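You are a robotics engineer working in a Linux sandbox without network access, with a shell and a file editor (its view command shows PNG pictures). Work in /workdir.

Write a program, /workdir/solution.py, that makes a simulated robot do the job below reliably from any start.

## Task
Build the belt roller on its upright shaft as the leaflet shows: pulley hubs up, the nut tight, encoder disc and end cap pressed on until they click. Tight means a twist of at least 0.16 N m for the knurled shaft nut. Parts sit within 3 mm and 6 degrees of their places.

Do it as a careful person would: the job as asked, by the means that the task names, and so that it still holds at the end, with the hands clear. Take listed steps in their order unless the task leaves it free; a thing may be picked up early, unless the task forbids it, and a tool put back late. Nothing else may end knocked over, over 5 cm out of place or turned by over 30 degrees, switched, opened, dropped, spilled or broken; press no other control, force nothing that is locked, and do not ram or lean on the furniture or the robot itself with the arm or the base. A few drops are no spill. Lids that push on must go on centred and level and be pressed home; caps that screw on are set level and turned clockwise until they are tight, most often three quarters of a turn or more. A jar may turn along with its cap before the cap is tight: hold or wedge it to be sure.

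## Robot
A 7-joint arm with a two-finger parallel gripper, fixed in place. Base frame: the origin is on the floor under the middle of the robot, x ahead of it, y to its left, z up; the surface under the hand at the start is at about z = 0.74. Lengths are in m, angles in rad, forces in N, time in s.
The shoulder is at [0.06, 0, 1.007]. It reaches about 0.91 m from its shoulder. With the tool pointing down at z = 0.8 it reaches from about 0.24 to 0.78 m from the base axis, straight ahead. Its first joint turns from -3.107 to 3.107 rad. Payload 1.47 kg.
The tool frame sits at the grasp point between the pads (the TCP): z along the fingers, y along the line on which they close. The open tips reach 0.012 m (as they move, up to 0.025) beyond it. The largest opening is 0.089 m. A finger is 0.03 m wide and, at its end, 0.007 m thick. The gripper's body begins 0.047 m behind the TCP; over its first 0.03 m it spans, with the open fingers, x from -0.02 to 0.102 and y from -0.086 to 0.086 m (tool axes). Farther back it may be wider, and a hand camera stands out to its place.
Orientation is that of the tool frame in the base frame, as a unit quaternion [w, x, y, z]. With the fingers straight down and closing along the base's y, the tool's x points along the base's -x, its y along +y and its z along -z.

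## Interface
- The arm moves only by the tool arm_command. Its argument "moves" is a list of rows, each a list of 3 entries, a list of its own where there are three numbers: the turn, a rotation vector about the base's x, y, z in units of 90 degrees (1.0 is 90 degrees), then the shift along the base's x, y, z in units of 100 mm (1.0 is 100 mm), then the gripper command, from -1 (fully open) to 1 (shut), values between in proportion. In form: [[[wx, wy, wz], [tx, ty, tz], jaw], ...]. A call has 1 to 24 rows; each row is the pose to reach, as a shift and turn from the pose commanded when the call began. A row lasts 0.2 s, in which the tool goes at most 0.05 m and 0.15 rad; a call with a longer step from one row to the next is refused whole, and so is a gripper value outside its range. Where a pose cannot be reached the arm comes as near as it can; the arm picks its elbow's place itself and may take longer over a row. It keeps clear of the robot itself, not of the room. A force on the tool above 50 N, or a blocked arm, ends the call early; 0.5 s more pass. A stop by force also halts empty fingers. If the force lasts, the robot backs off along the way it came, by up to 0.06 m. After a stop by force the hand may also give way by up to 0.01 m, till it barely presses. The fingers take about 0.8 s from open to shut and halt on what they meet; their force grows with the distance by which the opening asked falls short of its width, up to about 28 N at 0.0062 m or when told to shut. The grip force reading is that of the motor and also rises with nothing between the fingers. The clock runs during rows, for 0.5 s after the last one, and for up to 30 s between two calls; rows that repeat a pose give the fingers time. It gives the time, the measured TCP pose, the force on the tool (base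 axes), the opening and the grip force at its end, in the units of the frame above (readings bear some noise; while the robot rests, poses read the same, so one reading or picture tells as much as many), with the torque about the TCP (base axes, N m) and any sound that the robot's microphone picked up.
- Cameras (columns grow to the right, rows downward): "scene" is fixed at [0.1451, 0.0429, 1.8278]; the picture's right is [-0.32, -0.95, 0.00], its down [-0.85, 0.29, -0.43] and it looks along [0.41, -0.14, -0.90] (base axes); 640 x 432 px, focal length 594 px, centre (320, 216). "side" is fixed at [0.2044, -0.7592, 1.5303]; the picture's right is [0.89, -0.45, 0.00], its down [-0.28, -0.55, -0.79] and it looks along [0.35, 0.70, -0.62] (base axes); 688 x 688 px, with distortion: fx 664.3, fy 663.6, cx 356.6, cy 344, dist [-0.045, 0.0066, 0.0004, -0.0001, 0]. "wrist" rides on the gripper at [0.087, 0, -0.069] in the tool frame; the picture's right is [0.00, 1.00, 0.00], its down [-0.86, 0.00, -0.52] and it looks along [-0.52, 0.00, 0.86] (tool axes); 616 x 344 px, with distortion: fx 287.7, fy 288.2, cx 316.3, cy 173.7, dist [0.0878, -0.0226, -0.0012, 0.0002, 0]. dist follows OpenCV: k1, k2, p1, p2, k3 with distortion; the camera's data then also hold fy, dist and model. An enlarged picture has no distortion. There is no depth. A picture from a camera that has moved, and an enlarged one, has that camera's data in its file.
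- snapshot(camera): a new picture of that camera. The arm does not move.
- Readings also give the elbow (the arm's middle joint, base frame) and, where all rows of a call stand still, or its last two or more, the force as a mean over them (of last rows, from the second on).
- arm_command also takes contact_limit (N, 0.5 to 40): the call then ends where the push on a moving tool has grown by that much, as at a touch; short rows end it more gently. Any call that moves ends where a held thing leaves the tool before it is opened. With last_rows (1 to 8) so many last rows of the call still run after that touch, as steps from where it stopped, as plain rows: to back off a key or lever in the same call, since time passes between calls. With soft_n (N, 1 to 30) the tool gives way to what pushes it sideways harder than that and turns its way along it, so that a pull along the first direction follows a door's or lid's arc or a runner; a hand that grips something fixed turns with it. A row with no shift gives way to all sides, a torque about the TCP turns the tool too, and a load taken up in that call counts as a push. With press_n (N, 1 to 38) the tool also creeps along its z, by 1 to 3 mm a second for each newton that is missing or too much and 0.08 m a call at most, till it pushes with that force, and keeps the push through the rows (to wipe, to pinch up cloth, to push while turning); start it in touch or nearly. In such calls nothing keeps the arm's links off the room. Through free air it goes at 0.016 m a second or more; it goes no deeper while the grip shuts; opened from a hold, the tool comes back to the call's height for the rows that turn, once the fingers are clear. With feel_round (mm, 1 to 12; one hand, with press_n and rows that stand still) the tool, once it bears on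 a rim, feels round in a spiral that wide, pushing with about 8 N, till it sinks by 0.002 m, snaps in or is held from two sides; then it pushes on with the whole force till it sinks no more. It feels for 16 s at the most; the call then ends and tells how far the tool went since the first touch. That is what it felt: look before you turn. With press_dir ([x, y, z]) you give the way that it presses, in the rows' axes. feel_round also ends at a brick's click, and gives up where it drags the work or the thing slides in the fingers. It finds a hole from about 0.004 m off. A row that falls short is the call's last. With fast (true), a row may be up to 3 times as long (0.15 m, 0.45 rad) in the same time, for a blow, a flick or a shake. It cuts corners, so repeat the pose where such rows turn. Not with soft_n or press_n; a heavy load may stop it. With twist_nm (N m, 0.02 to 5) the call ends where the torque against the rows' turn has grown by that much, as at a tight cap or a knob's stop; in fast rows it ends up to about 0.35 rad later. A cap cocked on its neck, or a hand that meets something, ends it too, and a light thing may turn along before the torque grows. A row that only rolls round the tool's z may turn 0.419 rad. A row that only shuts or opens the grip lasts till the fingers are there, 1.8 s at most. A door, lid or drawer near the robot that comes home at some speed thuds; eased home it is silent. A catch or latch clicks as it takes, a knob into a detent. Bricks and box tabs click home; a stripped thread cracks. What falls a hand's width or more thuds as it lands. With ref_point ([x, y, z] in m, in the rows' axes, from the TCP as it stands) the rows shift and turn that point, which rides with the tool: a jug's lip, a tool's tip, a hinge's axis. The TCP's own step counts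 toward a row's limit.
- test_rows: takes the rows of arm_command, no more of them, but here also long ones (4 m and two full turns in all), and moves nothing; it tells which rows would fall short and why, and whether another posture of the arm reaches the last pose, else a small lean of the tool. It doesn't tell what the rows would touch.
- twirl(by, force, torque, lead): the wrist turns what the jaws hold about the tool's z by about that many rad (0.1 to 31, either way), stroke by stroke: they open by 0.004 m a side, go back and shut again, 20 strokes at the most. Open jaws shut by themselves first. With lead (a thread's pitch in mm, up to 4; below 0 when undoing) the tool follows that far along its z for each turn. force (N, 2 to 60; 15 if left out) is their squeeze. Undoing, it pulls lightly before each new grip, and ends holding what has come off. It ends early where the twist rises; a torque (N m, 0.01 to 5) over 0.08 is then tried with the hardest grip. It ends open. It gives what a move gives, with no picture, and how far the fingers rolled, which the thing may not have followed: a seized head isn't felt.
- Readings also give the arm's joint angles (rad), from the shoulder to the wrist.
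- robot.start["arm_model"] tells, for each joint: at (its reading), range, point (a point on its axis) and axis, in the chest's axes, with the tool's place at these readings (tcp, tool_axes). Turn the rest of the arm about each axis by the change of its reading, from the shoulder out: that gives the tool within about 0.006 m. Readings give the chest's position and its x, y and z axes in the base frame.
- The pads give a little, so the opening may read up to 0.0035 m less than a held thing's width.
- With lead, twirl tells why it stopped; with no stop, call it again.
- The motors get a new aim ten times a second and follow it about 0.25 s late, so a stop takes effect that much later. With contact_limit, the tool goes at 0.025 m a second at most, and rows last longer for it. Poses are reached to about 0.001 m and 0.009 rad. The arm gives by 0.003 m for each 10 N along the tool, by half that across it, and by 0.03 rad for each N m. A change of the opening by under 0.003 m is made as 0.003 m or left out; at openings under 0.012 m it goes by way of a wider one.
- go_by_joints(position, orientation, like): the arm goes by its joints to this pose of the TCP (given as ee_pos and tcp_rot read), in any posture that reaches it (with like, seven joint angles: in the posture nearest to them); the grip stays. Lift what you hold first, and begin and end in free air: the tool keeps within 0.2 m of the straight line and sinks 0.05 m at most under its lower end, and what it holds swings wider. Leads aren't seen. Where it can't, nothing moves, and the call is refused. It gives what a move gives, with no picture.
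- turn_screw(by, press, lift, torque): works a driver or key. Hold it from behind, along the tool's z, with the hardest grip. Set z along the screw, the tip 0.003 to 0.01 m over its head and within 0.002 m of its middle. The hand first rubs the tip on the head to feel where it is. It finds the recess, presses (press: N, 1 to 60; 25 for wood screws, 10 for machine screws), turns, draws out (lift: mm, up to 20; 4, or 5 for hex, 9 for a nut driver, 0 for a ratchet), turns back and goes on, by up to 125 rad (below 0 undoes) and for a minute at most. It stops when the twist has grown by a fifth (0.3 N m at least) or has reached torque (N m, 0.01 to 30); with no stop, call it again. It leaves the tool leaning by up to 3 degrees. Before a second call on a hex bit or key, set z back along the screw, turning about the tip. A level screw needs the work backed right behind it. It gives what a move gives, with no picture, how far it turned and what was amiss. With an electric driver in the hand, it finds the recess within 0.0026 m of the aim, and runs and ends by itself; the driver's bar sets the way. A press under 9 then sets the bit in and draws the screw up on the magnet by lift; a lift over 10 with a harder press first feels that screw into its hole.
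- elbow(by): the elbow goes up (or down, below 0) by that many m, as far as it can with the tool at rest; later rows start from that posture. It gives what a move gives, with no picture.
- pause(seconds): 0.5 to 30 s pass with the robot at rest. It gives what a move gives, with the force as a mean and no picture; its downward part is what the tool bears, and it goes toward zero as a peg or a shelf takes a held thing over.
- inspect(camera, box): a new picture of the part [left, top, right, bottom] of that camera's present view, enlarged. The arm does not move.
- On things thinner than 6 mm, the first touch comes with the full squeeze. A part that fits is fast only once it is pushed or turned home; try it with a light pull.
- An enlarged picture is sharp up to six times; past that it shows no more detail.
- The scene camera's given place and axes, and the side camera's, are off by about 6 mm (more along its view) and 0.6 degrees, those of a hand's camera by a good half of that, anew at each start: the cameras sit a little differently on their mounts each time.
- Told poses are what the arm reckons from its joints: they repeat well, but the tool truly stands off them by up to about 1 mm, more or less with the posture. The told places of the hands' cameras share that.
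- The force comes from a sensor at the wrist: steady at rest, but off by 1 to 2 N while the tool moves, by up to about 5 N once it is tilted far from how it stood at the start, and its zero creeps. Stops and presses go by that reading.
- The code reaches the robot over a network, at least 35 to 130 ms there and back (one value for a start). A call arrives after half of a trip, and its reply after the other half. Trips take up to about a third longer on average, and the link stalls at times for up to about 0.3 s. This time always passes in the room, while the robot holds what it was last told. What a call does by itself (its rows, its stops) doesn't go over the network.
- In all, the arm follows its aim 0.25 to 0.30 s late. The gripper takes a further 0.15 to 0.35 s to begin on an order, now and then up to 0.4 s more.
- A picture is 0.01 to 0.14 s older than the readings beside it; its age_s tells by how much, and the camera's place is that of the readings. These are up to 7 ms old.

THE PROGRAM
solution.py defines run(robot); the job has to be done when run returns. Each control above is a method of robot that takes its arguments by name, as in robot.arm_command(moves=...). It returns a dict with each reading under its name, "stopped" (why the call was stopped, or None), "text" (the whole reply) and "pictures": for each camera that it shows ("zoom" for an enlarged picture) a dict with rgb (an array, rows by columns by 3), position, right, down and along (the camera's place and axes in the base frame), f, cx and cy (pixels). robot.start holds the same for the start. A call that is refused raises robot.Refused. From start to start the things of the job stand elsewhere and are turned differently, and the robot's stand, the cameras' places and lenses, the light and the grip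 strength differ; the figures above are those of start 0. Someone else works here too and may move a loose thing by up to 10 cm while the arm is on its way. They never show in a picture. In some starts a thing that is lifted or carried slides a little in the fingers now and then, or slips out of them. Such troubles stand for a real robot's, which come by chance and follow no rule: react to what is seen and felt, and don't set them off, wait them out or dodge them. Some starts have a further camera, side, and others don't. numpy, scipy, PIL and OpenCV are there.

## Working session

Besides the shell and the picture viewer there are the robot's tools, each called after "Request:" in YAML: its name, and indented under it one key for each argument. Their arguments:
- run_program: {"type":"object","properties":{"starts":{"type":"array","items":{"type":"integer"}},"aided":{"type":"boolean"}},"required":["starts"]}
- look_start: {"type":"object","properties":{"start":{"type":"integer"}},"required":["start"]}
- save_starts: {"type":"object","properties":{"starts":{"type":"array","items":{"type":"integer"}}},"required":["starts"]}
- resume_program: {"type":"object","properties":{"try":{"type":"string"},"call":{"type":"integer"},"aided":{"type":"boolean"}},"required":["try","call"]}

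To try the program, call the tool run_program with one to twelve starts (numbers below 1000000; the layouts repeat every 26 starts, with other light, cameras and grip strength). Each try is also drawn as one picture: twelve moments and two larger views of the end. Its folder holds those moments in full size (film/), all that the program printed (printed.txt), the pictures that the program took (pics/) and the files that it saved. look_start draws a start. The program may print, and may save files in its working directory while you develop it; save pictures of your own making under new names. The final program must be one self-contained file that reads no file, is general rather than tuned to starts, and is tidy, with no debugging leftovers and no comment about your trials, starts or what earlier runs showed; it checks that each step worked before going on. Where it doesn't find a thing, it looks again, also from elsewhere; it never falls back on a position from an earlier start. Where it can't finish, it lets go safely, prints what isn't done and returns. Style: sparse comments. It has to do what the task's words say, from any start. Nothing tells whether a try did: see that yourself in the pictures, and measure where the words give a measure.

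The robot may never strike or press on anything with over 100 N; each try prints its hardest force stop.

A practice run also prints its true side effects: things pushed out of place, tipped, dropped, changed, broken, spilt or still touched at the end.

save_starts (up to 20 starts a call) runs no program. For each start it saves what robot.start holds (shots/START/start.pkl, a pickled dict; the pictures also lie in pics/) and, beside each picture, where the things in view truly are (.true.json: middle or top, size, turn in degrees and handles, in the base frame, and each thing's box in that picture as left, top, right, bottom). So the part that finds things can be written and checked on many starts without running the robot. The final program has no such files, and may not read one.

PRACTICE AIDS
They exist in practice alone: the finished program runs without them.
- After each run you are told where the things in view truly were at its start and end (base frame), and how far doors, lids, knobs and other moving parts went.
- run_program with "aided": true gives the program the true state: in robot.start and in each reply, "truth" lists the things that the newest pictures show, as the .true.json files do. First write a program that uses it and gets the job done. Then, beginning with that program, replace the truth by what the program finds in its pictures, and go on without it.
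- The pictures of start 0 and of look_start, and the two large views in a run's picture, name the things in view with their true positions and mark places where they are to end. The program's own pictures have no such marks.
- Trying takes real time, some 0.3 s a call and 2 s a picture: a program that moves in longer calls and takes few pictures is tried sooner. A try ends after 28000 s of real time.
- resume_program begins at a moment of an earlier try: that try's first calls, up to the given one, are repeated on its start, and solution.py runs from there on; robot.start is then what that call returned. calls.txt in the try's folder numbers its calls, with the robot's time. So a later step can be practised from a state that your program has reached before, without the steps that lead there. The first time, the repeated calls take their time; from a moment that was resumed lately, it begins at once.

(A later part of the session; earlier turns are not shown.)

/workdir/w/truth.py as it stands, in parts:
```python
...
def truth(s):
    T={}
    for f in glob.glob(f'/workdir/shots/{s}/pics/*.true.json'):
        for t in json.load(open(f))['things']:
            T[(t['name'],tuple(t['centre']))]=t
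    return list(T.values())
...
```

View /workdir/w/a.png

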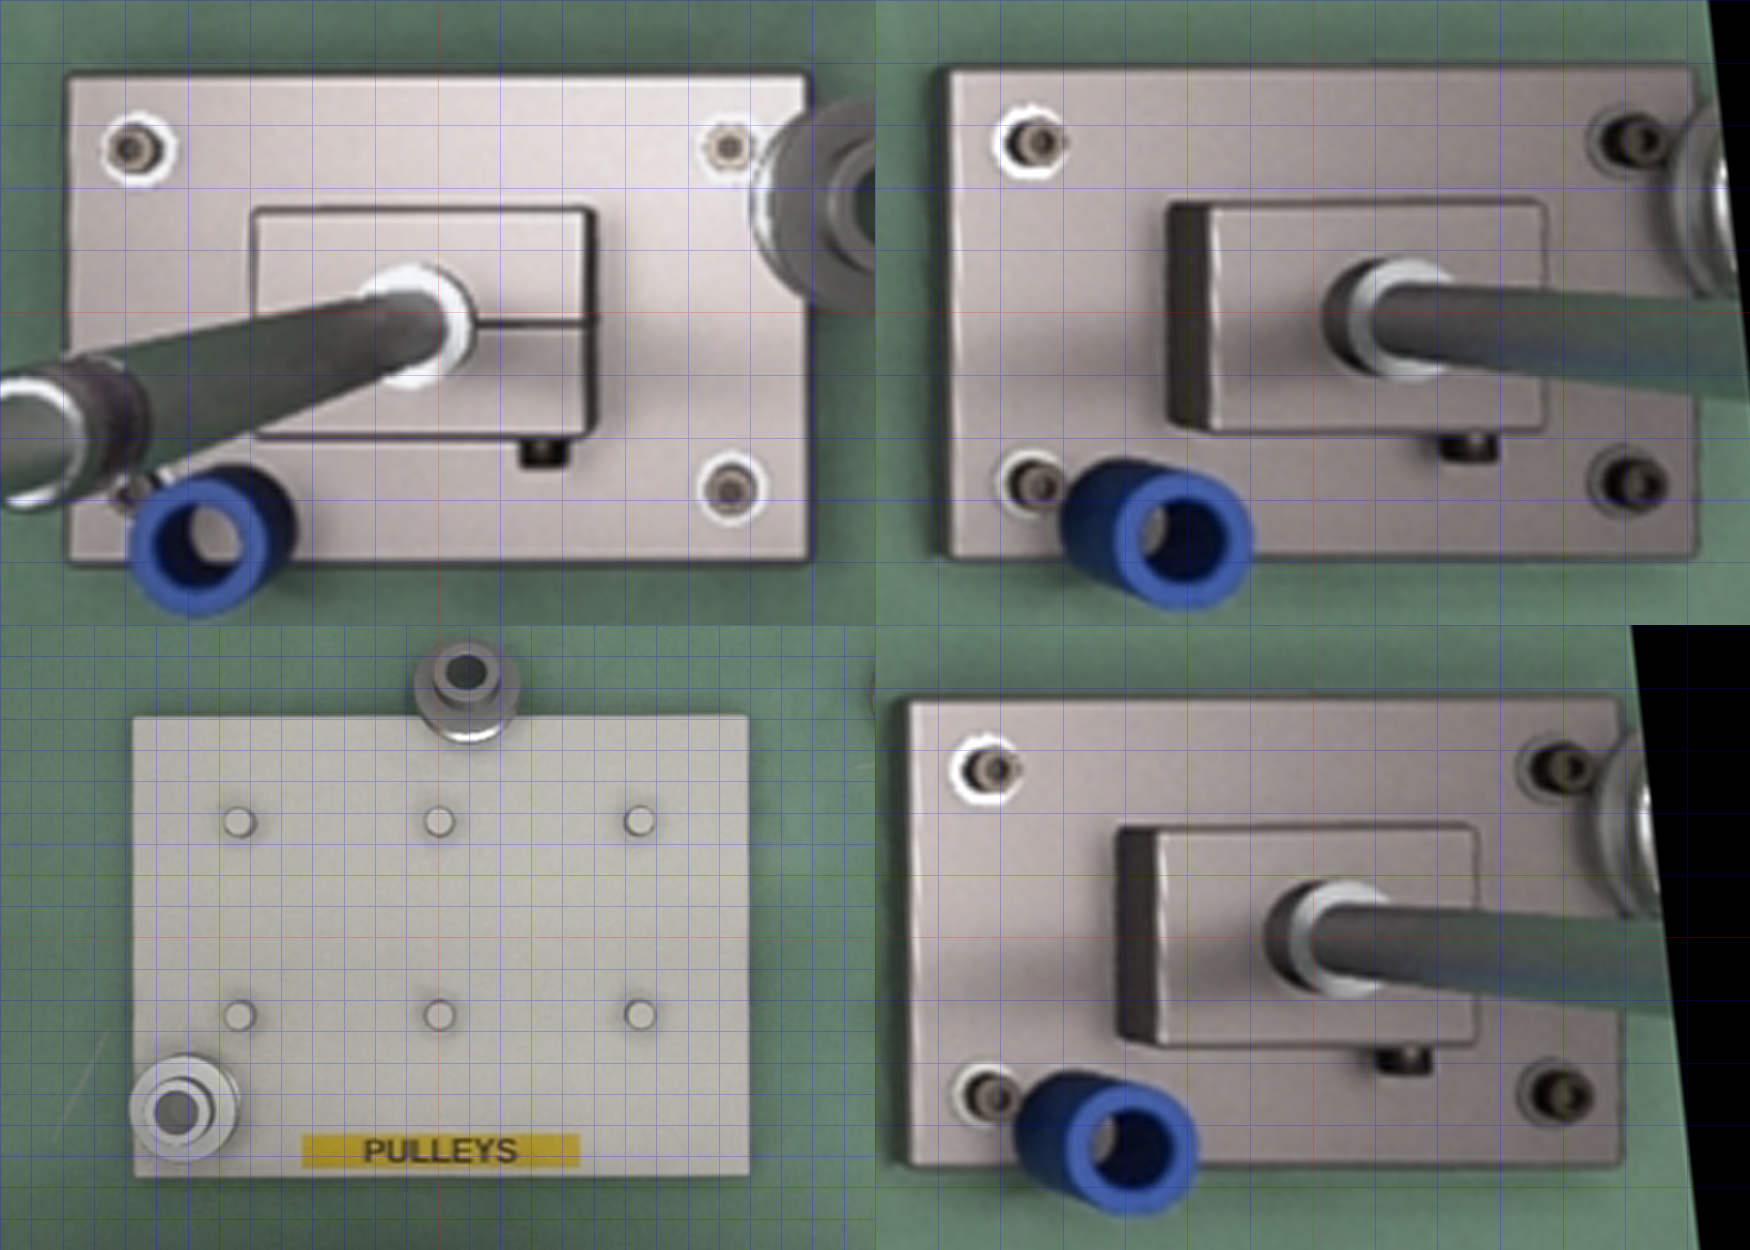

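```bash
cd /workdir && ls . src w runs | head -120 && cat src/a_base.py src/b_arm.py
```

```text
.:
pics
runs
shots
solution.py
src
start0
w

runs:
003_start0
004_start0
005_start0
006_start0
007_start0
008_start28
008_start34
008_start44
008_start45
009_start44

src:
a_base.py
b_arm.py
c_vision.py
d_shapes.py

w:
a.png
b.png
dev.py
e1.py
e2.py
e3.py
e4.py
e5.py
lib0.py
m0.png
m1.png
m2.png
mont.py
ortho.py
t1.py
t2.py
t3.py
t4.py
t5.py
t6.py
tile.py
truth.py
"""Builds the belt roller on its upright shaft, finding everything with the wrist camera."""
import itertools
from dataclasses import dataclass

import cv2
import numpy as np
from scipy import ndimage
from scipy.optimize import least_squares
from scipy.spatial.transform import Rotation

MM = 0.001
UP = np.array([0.0, 0.0, 1.0])
FULL_OPENING = 0.0888


class Trouble(Exception):
    """A step did not work out; it may be tried again."""


def turn(vector):
    return Rotation.from_rotvec(vector).as_matrix()


def turn_between(start, end):
    return Rotation.from_matrix(end @ start.T).as_rotvec()


def unit(v):
    return v / np.linalg.norm(v, axis=-1, keepdims=True)


def heading(angle):
    return np.array([np.cos(angle), np.sin(angle), 0.0])


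def degrees_between(a, b):
    return np.degrees(np.arccos(np.clip(a @ b, -1, 1)))


def frame_on(axis):
    """The rotation that takes z to the axis by the shortest way."""
    hinge = np.cross(UP, axis)
    size = np.linalg.norm(hinge)
    return turn((hinge / size if size > 1e-9 else heading(0)) * np.arctan2(size, axis[2]))


def tool_axes(yaw, lean=0.0):
    """Fingers down, the camera towards yaw; a lean above 0 swings the fingers that way too."""
    return turn(UP * yaw) @ turn([0, -lean, 0]) @ np.diag([1.0, -1.0, -1.0])


def tip_reach(opening):
    """How far the finger tips stand beyond the TCP."""
    return np.interp(opening, [0, 0.016, 0.028, 0.04, 0.055, 0.07, FULL_OPENING],
                     [0.0248, 0.0254, 0.0253, 0.0242, 0.0222, 0.0188, 0.0123])


class Kinematics:
    def __init__(self, start):
        model = start["arm_model"]
        chest, axes = np.array(start["chest position"]), np.array(start["chest axes"])
        self.rest = np.array(model["at"])
        self.low, self.high = np.array(model["range"]).T
        self.points = chest + np.array(model["point"]) @ axes
        self.axes = unit(np.array(model["axis"]) @ axes)
        self.tcp = chest + np.array(model["tcp"]) @ axes
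        self.tool = Rotation.from_matrix((np.array(model["tool_axes"]) @ axes).T).as_matrix()
        self.shoulder = self.points[0]

    def forward(self, q):
        rot, shift, points, axes = np.eye(3), np.zeros(3), [], []
        for point, axis, step in zip(self.points, self.axes, turn(self.axes * (q - self.rest)[:, None])):
            points.append(rot @ point + shift)
            axes.append(rot @ axis)
            rot = rot @ step
            shift = points[-1] - rot @ point
        return rot @ self.tcp + shift, rot @ self.tool, np.array(points), np.array(axes)

    def azimuth(self, p):
        return np.arctan2(p[1] - self.shoulder[1], p[0] - self.shoulder[0])

    def solve(self, p, rot, seed=None):
        """Joint angles with the elbow up and a little bent, or None."""
        if np.linalg.norm(p - 0.247 * rot[:, 2] - self.shoulder) > 0.725:
            return None
        if seed is None:
            az = self.azimuth(p - 0.247 * rot[:, 2])
            roll = np.angle(np.exp(1j * (az - np.pi / 2 - np.arctan2(rot[1, 1], rot[0, 1]))))
            seed = [az, 0.3, 0, 1.7, 0, 1.3, roll]
        q = np.array(seed, float)
        for n in range(50):
            tcp, tool, points, axes = self.forward(q)
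            error = np.r_[p - tcp, 0.3 * turn_between(tool, rot)]
            if n > 7 and np.linalg.norm(error) < 3e-4:
                return q if np.all((q > self.low + 0.12) & (q < self.high - 0.12)) else None
            jac = np.vstack([np.cross(axes, tcp - points).T, 0.3 * axes.T])
            ease = -q * [0, 0, 0.6, 0, 0.3, 0, 0] * (n < 8)
            step = ease + jac.T @ np.linalg.solve(jac @ jac.T + 2e-5 * np.eye(6), error - jac @ ease)
            q += step * min(1, 0.5 / np.abs(step).max())
            q[3] = max(q[3], 0.52)
        return None


class Arm:
    def __init__(self, robot):
        self.robot = robot
        self.model = Kinematics(robot.start)
        self.width = FULL_OPENING
        self.read(robot.start)

    def read(self, reply):
        self.reply = reply
        w, x, y, z = reply["tcp_rot"]
        self.p = np.array(reply["ee_pos"])
        self.rot = Rotation.from_quat([x, y, z, w]).as_matrix()
        self.q = np.array(reply["joint angles"])
        self.opening = reply["opening"]
        self.force = np.array(reply.get("mean force", reply["wrist_force"]))
        return reply

    def rows(self, shift, spin=(0, 0, 0), step=0.04, dwell=0, **options):
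        """Shift and turn the tool from where it is. Tells why it was stopped, if it was."""
        shift, spin = np.array(shift, float), np.array(spin, float)
        count = int(np.ceil(max(np.linalg.norm(shift) / step, np.linalg.norm(spin) / 0.12, 1)))
        shares = np.minimum(np.arange(1, count + dwell + 1) / count, 1)
        jaw = float(np.clip(1 - 2 * self.width / FULL_OPENING, -1, 1))
        done = 0.0
        for first in range(0, len(shares), 24):
            chunk = shares[first:first + 24] - done
            moves = [[(spin * s * 2 / np.pi).tolist(), (shift * s * 10).tolist(), jaw] for s in chunk]
            if self.read(self.robot.arm_command(moves=moves, **options))["stopped"]:
                break
            done += chunk[-1]
        return self.reply["stopped"]

    def move(self, p, rot=None, **options):
        return self.rows(p - self.p, (0, 0, 0) if rot is None else turn_between(self.rot, rot), **options)

    def jaws(self, width):
        self.width = width
        return self.rows((0, 0, 0))

    def swing(self, q):
        p, rot = self.model.forward(q)[:2]
        x, y, z, w = Rotation.from_matrix(rot).as_quat().tolist()
        return self.read(self.robot.go_by_joints(position=p.tolist(), orientation=[w, x, y, z],
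                                                 like=q.tolist()))["stopped"]
```

```bash
cd /workdir && cat src/c_vision.py src/d_shapes.py && cat w/dev.py w/truth.py w/e5.py w/tile.py
```

```text
class Camera:
    """The wrist camera. Its error on the mount is a shift and a turn in its own axes."""

    def __init__(self, arm):
        self.arm = arm
        self.lens = arm.robot.start["pictures"]["wrist"]
        self.place = arm.rot.T @ (self.lens["position"] - arm.p)
        self.axes = np.array([self.lens[k] for k in ("right", "down", "along")]) @ arm.rot
        self.error = np.zeros(6)

    def window(self, box):
        reply = self.arm.read(self.arm.robot.inspect(camera="wrist", box=[int(b) for b in box]))
        return View(reply["pictures"]["zoom"], self)

    def look(self, target, half):
        """An enlarged picture that shows at least half a width around the target."""
        lens, (rows, columns) = self.lens, self.lens["rgb"].shape[:2]
        ray = self.axes @ (self.arm.rot.T @ (target - self.arm.p) - self.place) - self.error[:3]
        flat = ray[:2] / ray[2]
        middle = [lens["cx"], lens["cy"]] + lens["f"] * flat * (1 + lens["dist"][0] * flat @ flat)
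        size = np.clip(half * lens["f"] / ray[2], rows / 12, rows / 2 - 1) * np.array([columns / rows, 1])
        middle = np.clip(middle, size, [columns, rows] - size)
        return self.window(np.r_[middle - size, middle + size])


class View:
    def __init__(self, picture, camera):
        self.rgb, self.camera = picture["rgb"], camera
        self.f, self.middle = picture["f"], np.array([picture["cx"], picture["cy"]]) - 0.5
        self.told_origin = np.array(picture["position"])
        self.told_axes = np.array([picture[k] for k in ("right", "down", "along")])
        self.fields = {}

    def pose(self, error=None):
        error = self.camera.error if error is None else error
        return self.told_origin + error[:3] @ self.told_axes, turn(error[3:]) @ self.told_axes

    @property
    def origin(self):
        return self.pose()[0]

    def project(self, points, error=None):
        origin, axes = self.pose(error)
        rays = (points - origin) @ axes.T
        return self.middle + self.f * rays[..., :2] / np.maximum(rays[..., 2:], 1e-3)

    def on_plane(self, pixel, height):
        origin, axes = self.pose()
        ray = np.r_[(np.array(pixel) - self.middle) / self.f, 1] @ axes
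        return origin + ray * (height - origin[2]) / ray[2]

    def scale(self, point):
        return self.f / np.linalg.norm(point - self.origin)

    def shows(self, points, border=0.0):
        pixels = self.project(points)
        return np.all((pixels >= border) & (pixels <= np.array(self.rgb.shape[1::-1]) - 1 - border), axis=-1)

    def field(self, blur):
        if not self.fields:
            self.fields[0] = edge_field(self.rgb)
        if blur not in self.fields:
            self.fields[blur] = cv2.GaussianBlur(self.fields[0], (0, 0), blur) * np.float32(np.hypot(1, blur / 1.5))
        return self.fields[blur]


def sample(image, pixels):
    return cv2.remap(image, pixels.astype(np.float32), None, cv2.INTER_LINEAR)


def edge_field(rgb):
    """Edge strength (0 to 1, whatever the contrast) times the cosine and sine of twice the edge's angle."""
    image = cv2.GaussianBlur(np.sqrt(rgb.astype(np.float32) + 6), (0, 0), 0.8)
    gx, gy = cv2.Scharr(image, -1, 1, 0) / 32, cv2.Scharr(image, -1, 0, 1) / 32
    xx, xy, yy = (gx * gx).mean(2), (gx * gy).mean(2), (gy * gy).mean(2)
    strength = np.sqrt(xx + yy)
    nearby = cv2.dilate(strength, np.ones((5, 5)))
    floor = max(3 * np.median(strength), 0.06)
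    return np.dstack([xx - yy, 2 * xy]) / (nearby ** 2 + floor ** 2)[..., None]


def ring(radius, height, spacing=0.002):
    angles = np.linspace(0, 2 * np.pi, max(int(2 * np.pi * radius / spacing), 12), endpoint=False)
    c, s = np.cos(angles), np.sin(angles)
    return np.c_[radius * c, radius * s, np.full_like(c, height)], np.c_[-s, c, 0 * c]


def line(a, b, spacing=0.002):
    a, b = np.array(a, float), np.array(b, float)
    count = max(int(np.linalg.norm(b - a) / spacing), 1)
    return a + np.outer((np.arange(count) + 0.5) / count, b - a), np.tile(unit(b - a), (count, 1))


def joined(pieces):
    return tuple(np.concatenate(column) for column in zip(*pieces))


class Turned:
    """A solid of revolution about z, from its section and the circles that show on it (radius, height in mm)."""

    def __init__(self, section, circles, centre):
        self.section = (np.array(section, float) - [0, centre]) * MM
        self.circles = (np.array(circles, float) - [0, centre]) * MM
        self.low = self.section[:, 1].min()
        cells = np.round((self.section - [0, self.low]) * 1e4).astype(np.int32)
        solid = cv2.fillPoly(np.zeros(cells.max(0)[::-1] + 2, np.uint8), [cells], 1)
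        self.solid = cv2.erode(solid, np.ones((5, 5)), borderType=cv2.BORDER_REPLICATE) > 0
        self.solid[:3] = False
        self.rings = joined(ring(r, z) for r, z in self.circles)
        self.walls = [(a[0], a[1], b[1]) for a, b in zip(self.section, self.section[1:])
                      if a[0] == b[0] and b[1] - a[1] > 1.5 * MM]

    def unhidden(self, points, eye):
        steps = points[:, None] + unit(eye - points)[:, None] * np.arange(0.5, 30, 0.8)[:, None] * MM
        row = np.clip(((steps[..., 2] - self.low) * 1e4).astype(int), 0, self.solid.shape[0] - 1)
        column = np.minimum((np.hypot(steps[..., 0], steps[..., 1]) * 1e4).astype(int), self.solid.shape[1] - 1)
        return ~self.solid[row, column].any(1)

    def edges(self, eye):
        pieces = [self.rings]
        for radius, low, high in self.walls:
            aside = np.arccos(min(radius / max(np.hypot(eye[0], eye[1]), 1e-6), 1))
            for sign in (-1, 1):
                foot = radius * heading(np.arctan2(eye[1], eye[0]) + sign * aside)
                pieces.append(line(foot + low * UP, foot + high * UP))
        points, tangents = joined(pieces)
        keep = self.unhidden(points, eye)
        return points[keep], tangents[keep]


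class Drawn:
    """A flat-lying thing whose edges show from above."""

    def __init__(self, pieces):
        self.all_edges = joined(pieces)

    def edges(self, eye):
        return self.all_edges


def rectangle(half_x, half_y, height):
    corners = np.array([[1, 1, 1], [-1, 1, 1], [-1, -1, 1], [1, -1, 1]]) * [half_x, half_y, height]
    return [line(a, b, 0.004) for a, b in zip(corners, np.roll(corners, 1, 0))]


def edge_terms(shape, p, rot, view):
    """Pixels of the shape's edges, their doubled angles, and how they move as the shape shifts and turns."""
    origin, axes = view.pose()
    points, tangents = shape.edges(rot.T @ (origin - p))
    arms = points @ rot.T
    rays = (p + arms - origin) @ axes.T
    flat = rays[:, :2] / rays[:, 2:]
    pixels = view.middle + view.f * flat
    by_shift = (axes[:2] - flat[:, :, None] * axes[2]) * (view.f / rays[:, 2])[:, None, None]
    along = np.einsum("nij,nj->ni", by_shift, tangents @ rot.T)
    normals = unit(along[:, ::-1] * [1, -1] + 1e-9)
    doubled = np.c_[normals[:, 0] ** 2 - normals[:, 1] ** 2, 2 * normals[:, 0] * normals[:, 1]]
    motion = np.concatenate([by_shift, np.cross(arms[:, None], by_shift)], axis=2)
    keep = np.all((pixels > 1) & (pixels < np.array(view.rgb.shape[1::-1]) - 2), axis=1)
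    return pixels[keep], doubled[keep], motion[keep], normals[keep]


def edge_score(shape, p, rot, views, blur=0):
    total = count = 0
    for view in views:
        pixels, doubled, _, _ = edge_terms(shape, p, rot, view)
        if len(pixels):
            total += np.sum(sample(view.field(blur), pixels[None])[0] * doubled)
            count += len(pixels)
    return total / max(count, 30)


def fit(shape, p, rot, views, freedom, blurs):
    """Moves a shape onto the edges in the views. Rows of freedom are the largest steps (shift, turn) to try."""
    noise = np.random.default_rng(0)
    for blur in blurs:
        terms = [(view, *edge_terms(shape, p, rot, view)) for view in views]
        terms = [term for term in terms if len(term[1])]
        if not terms:
            break
        across = np.concatenate([np.einsum("ni,nij->nj", term[4], term[3]) for term in terms]) @ freedom.T
        stiffness = across.T @ across / len(across) / max(blur, 0.5) ** 2 + np.eye(len(freedom))
        spread = np.linalg.inv(np.linalg.cholesky(stiffness)) @ freedom
        best = np.zeros(6)
        for size in (0.8, 0.5, 0.25):
            draws = noise.normal(size=(30, len(freedom))) @ spread * size
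            trials = best + np.vstack([np.zeros(6), draws, -draws])
            scores = 0
            for view, pixels, doubled, motion, _ in terms:
                moved = pixels + (trials @ motion.reshape(-1, 6).T).reshape(len(trials), -1, 2)
                scores = scores + sample(view.field(blur), moved).reshape(len(trials), -1) @ doubled.ravel()
            best = np.average(trials[np.argsort(-scores)[:5]], axis=0, weights=[5, 4, 3, 2, 1])
        p, rot = p + best[:3], turn(best[3:]) @ rot
    return p, rot, edge_score(shape, p, rot, views)


def leeway(shifts=(), turns=()):
    return np.array([np.r_[s, 0, 0, 0] for s in shifts] + [np.r_[0, 0, 0, t] for t in turns])


@dataclass(eq=False)
class Kind:
    name: str
    colour: str
    radius: float
    height: float
    shape: Turned
    two_faced: bool = False


def kind(name, colour, section, circles, two_faced=False):
    radius, height = np.max(section, axis=0)
    if two_faced:
        circles = circles + [(r, height - z) for r, z in circles]
    return Kind(name, colour, radius * MM, height * MM, Turned(section, circles, height / 2), two_faced)


def tube(bore, radius, height, inner=0.8, outer=0.5):
    return [(bore + inner, 0), (radius - outer, 0), (radius, outer), (radius, height - outer),
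            (radius - outer, height), (bore + inner, height), (bore, height - inner), (bore, inner)]


BEARING = kind("bearing", "red", tube(6.3, 14, 8),
               [(6.3, 0.8), (7.1, 0), (8.8, 0), (12.2, 0), (13.5, 0), (14, 0.5)], two_faced=True)
SHORT = kind("short spacer", "black", tube(6.3, 9.5, 10), [(6.3, 0.8), (9.5, 0.5)], two_faced=True)
LONG = kind("long spacer", "blue", tube(6.3, 10.5, 22), [(6.3, 0.8), (10.5, 0.5)], two_faced=True)
NUT = kind("nut", "yellow", tube(6.3, 15, 13), [(6.3, 0.8), (15, 0.5)], two_faced=True)
PULLEY = kind("pulley", "grey",
              [(7.1, 0), (16.6, 0), (17, 0.4), (17, 2), (14, 4), (14, 5), (17, 7), (17, 8.6), (16.6, 9), (10.5, 9),
               (10.5, 15.5), (10, 16), (7.1, 16), (6.3, 15.2), (6.3, 0.8)],
              [(6.3, 0.8), (17, 0.4), (17, 2), (17, 8.6), (10.5, 9), (10.5, 15.5), (7.1, 16), (6.3, 15.2)])
DISC = kind("encoder disc", "black",
            [(4.8, 0), (20, 0), (20, 3), (8, 3), (8, 11.5), (7.5, 12), (4.8, 12), (4, 11.2), (4, 0.8)],
            [(4, 0.8), (20, 0), (20, 3), (8, 3), (8, 11.5), (4, 11.2)])
CAP = kind("end cap", "yellow", [(4, 0), (8, 0), (8, 12.3), (5, 15), (0, 15), (0, 12), (4, 12)],
           [(4, 0), (8, 0), (8, 12.3), (5, 15)])
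import pickle,glob,json,time,sys
sys.path.insert(0,'/workdir/w')
for f in sorted(glob.glob('/workdir/src/[a-y]_*.py')): exec(compile(open(f).read(),f,'exec'))
from truth import truth
np.set_printoptions(precision=4,suppress=True,linewidth=170)
class Cam0:
    def __init__(s,e=None): s.error=np.zeros(6) if e is None else np.array(e)
def draw(view,items,z=3,box=None,gamma=0.6):
    im=view.rgb; x0=y0=0
    if box is not None:
        x0,y0,x1,y1=[int(b) for b in box]
        im=cv2.getRectSubPix(im,(x1-x0,y1-y0),((x0+x1-1)/2,(y0+y1-1)/2))
    im=(255*(im/255.)**gamma).astype(np.uint8)
    im=cv2.resize(im,None,fx=z,fy=z,interpolation=cv2.INTER_CUBIC)
    for shape,p,rot in items:
        for u,v in edge_terms(shape,p,rot,view)[0]:
            cv2.circle(im,(int(((u-x0+0.5)*z-0.5)*16),int(((v-y0+0.5)*z-0.5)*16)),14,(255,0,255),-1,cv2.LINE_AA,4)
    return im
def crop(view,shape,p,rot,half=0.024,size=400):
    u,v=view.project(p); h=int(half*view.scale(p))+1
    im=draw(view,[(shape,p,rot)],size/(2*h),[int(u)-h,int(v)-h,int(u)+h,int(v)+h])
    return cv2.resize(im,(size,size))
def sheet(ims,cols,out='/workdir/w/a.png'):
    ims=list(ims)
    while len(ims)%cols: ims.append(np.zeros_like(ims[0]))
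    cv2.imwrite(out,np.vstack([np.hstack(ims[i:i+cols]) for i in range(0,len(ims),cols)])[...,::-1])
import json,glob
def truth(s):
    T={}
    for f in glob.glob(f'/workdir/shots/{s}/pics/*.true.json'):
        for t in json.load(open(f))['things']:
            T[(t['name'],tuple(t['centre']))]=t
    return list(T.values())
if __name__=='__main__':
  for s in range(26):
    T=truth(s)
    print(s,len(T))
    for t in sorted(T,key=lambda t:t['name']):
        if s<2 or t['tilt']!=0 or t['foot_top_z'][0]!=0.74: print('   ',t['name'],t['centre'],t['size'],t['tilt'],t['foot_top_z'])
  import numpy as np
  P=np.array([t['centre'] for s in range(26) for t in truth(s)])
  print(P.min(0),P.max(0),np.hypot(P[:,0],P[:,1]).max(),np.hypot(P[:,0],P[:,1]).min())
  for s in range(26):
    P=np.array([t['centre'] for t in truth(s)])[:,:2]
    D=np.linalg.norm(P[:,None]-P[None],axis=2)+np.eye(len(P))
    print(s,D.min().round(3),np.hypot(*P.T).max().round(3),end='; ')
import pickle,time
def run(robot):
    arm=Arm(robot); log=[]
    arm.jaws(0.06)
    for i,(x,lean) in enumerate(((0.43,15),(0.60,22),(0.73,31))):
        for y in (-0.39,-0.13,0.13,0.39)[::1 if i%2==0 else -1]:
            p=np.array([x,y,1.04])
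            rot=tool_axes(0,np.radians(lean))
            q=arm.model.solve(p,rot)
            if q is None: print('none',p); continue
            try: s=arm.swing(q)
            except robot.Refused as e: print(p,e); continue
            r=robot.inspect(camera='wrist',box=[111,0,521,229]); pic=r['pictures']['zoom']
            if np.abs(arm.q-q).max()>0.2 or s: print(s,(arm.q-q).round(2),(arm.p-p).round(4))
            log.append(pic)
    pickle.dump(log,open('log.pkl','wb'))
import sys,cv2,numpy as np
# tile.py out cols width files...
out,cols,w=sys.argv[1],int(sys.argv[2]),int(sys.argv[3])
ims=[cv2.imread(f) for f in sys.argv[4:]]
ims=[cv2.resize(i,(w,int(i.shape[0]*w/i.shape[1])),interpolation=cv2.INTER_AREA if w<i.shape[1] else cv2.INTER_CUBIC) for i in ims]
h=max(i.shape[0] for i in ims)
ims=[cv2.copyMakeBorder(i,0,h-i.shape[0],0,0,0) for i in ims]
while len(ims)%cols: ims.append(np.zeros_like(ims[0]))
cv2.imwrite(out,np.vstack([np.hstack(ims[i:i+cols]) for i in range(0,len(ims),cols)]))
```

```bash
cd /workdir && python w/tile.py w/a.png 3 616 runs/009_start44/pics/*zoom*.png; ls runs/009_start44 runs/009_start44/pics shots/0 shots/0/pics; python -c "
import sys; sys.path.insert(0,'w')
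from truth import truth
for t in truth(18): print(t)
"; cat w/t6.py
```

```text
runs/009_start44:
calls.txt
film
film.png
log.pkl
pics
printed.txt
solution.py

runs/009_start44/pics:
000_scene.json
000_scene.png
000_side.json
000_side.png
000_wrist.json
000_wrist.png
003_zoom.json
003_zoom.png
006_zoom.json
006_zoom.png
008_zoom.json
008_zoom.png
010_zoom.json
010_zoom.png
013_zoom.json
013_zoom.png
015_zoom.json
015_zoom.png
017_zoom.json
017_zoom.png
020_zoom.json
020_zoom.png
022_zoom.json
022_zoom.png
024_zoom.json
024_zoom.png
027_zoom.json
027_zoom.png
029_zoom.json
029_zoom.png

shots/0:
pics
start.pkl

shots/0/pics:
000_scene.json
000_scene.png
000_scene.true.json
000_side.json
000_side.png
000_side.true.json
000_wrist.json
000_wrist.png
000_wrist.true.json
{'name': 'ball bearing', 'centre': [0.507, 0.109, 0.744], 'size': [0.028, 0.028, 0.008], 'yaw': 3.0, 'tilt': 0, 'foot_top_z': [0.74, 0.748], 'box': [300, 237, 312, 249]}
{'name': 'short spacer', 'centre': [0.505, -0.016, 0.745], 'size': [0.019, 0.019, 0.01], 'yaw': 58.0, 'tilt': 0, 'foot_top_z': [0.74, 0.75], 'box': [290, 288, 298, 296]}
{'name': 'belt pulley', 'centre': [0.729, 0.401, 0.753], 'size': [0.034, 0.034, 0.016], 'yaw': -33.0, 'tilt': 20, 'foot_top_z': [0.738, 0.769], 'box': [407, 144, 421, 157]}
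{'name': 'belt pulley', 'centre': [0.594, 0.491, 0.756], 'size': [0.034, 0.034, 0.016], 'yaw': 107.0, 'tilt': 0, 'foot_top_z': [0.748, 0.764], 'box': [363, 101, 377, 114]}
{'name': 'belt pulley', 'centre': [0.812, 0.428, 0.748], 'size': [0.034, 0.034, 0.016], 'yaw': -178.0, 'tilt': 0, 'foot_top_z': [0.74, 0.756], 'box': [441, 141, 455, 155]}
{'name': 'long spacer', 'centre': [0.602, 0.227, 0.761], 'size': [0.021, 0.021, 0.022], 'yaw': -165.0, 'tilt': 0, 'foot_top_z': [0.75, 0.772], 'box': [349, 199, 358, 209]}
{'name': 'belt pulley', 'centre': [0.715, 0.151, 0.748], 'size': [0.034, 0.034, 0.016], 'yaw': -83.0, 'tilt': 0, 'foot_top_z': [0.74, 0.756], 'box': [384, 237, 398, 251]}
{'name': 'belt pulley', 'centre': [0.727, 0.252, 0.748], 'size': [0.034, 0.034, 0.016], 'yaw': 130.0, 'tilt': 0, 'foot_top_z': [0.74, 0.756], 'box': [396, 200, 410, 213]}
{'name': 'belt pulley', 'centre': [0.653, 0.126, 0.755], 'size': [0.034, 0.034, 0.016], 'yaw': -176.0, 'tilt': 26, 'foot_top_z': [0.739, 0.77], 'box': [358, 241, 372, 255]}
{'name': 'short spacer', 'centre': [0.553, -0.003, 0.745], 'size': [0.019, 0.019, 0.01], 'yaw': -122.0, 'tilt': 0, 'foot_top_z': [0.74, 0.75]}
{'name': 'ball bearing', 'centre': [0.636, -0.156, 0.744], 'size': [0.028, 0.028, 0.008], 'yaw': -118.0, 'tilt': 0, 'foot_top_z': [0.74, 0.748], 'box': [329, 356, 340, 368]}
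{'name': 'knurled shaft nut', 'centre': [0.689, -0.001, 0.754], 'size': [0.03, 0.03, 0.013], 'yaw': 178.0, 'tilt': 0, 'foot_top_z': [0.748, 0.761], 'box': [363, 296, 376, 309]}
{'name': 'encoder disc', 'centre': [0.438, 0.345, 0.746], 'size': [0.04, 0.04, 0.012], 'yaw': -91.0, 'tilt': 0, 'foot_top_z': [0.74, 0.752], 'box': [292, 142, 307, 157]}
{'name': 'shaft end cap', 'centre': [0.525, -0.156, 0.747], 'size': [0.016, 0.016, 0.015], 'yaw': -178.0, 'tilt': 0, 'foot_top_z': [0.74, 0.755], 'box': [286, 348, 293, 355]}
exec(open('w/dev.py').read())
cam=Cam0()
L=[View(p,cam) for p in pickle.load(open('runs/009_start44/log.pkl','rb'))]
def rect(v,c,hx,hy,z,res,grid=0.01):
    X,Y=np.meshgrid(np.arange(hx,-hx,-res),np.arange(hy,-hy,-res),indexing='ij')
    im=cv2.remap(v.rgb,v.project(np.stack([X+c[0],Y+c[1],X*0+z],-1)).astype(np.float32),None,cv2.INTER_CUBIC)
    o=im.copy()
    for a in np.arange(-20,21)*grid:
        col=(255,0,0) if abs(a)<1e-9 else (0,0,255)
        u=int(round((hy-a)/res)); cv2.line(o,(u,0),(u,999),col,1); u=int(round((hx-a)/res)); cv2.line(o,(0,u),(1999,u),col,1)
    return cv2.addWeighted(im,0.8,o,0.2,0)
print(L[5].on_plane([(664-480)*616/480,(433-269)*616/480],0.75), L[4].on_plane([223*616/480,(421-269)*616/480],0.748))
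b=L[5].on_plane([(664-480)*616/480,(433-269)*616/480],0.75); t=L[4].on_plane([223*616/480,(421-269)*616/480],0.748)
sheet([rect(L[5],b,0.05,0.07,0.75,0.00016),rect(L[4],b,0.05,0.07,0.75,0.00016),rect(L[4],t,0.1,0.14,0.754,0.00032),rect(L[4],b,0.05,0.07,0.768,0.00016)],2)
```

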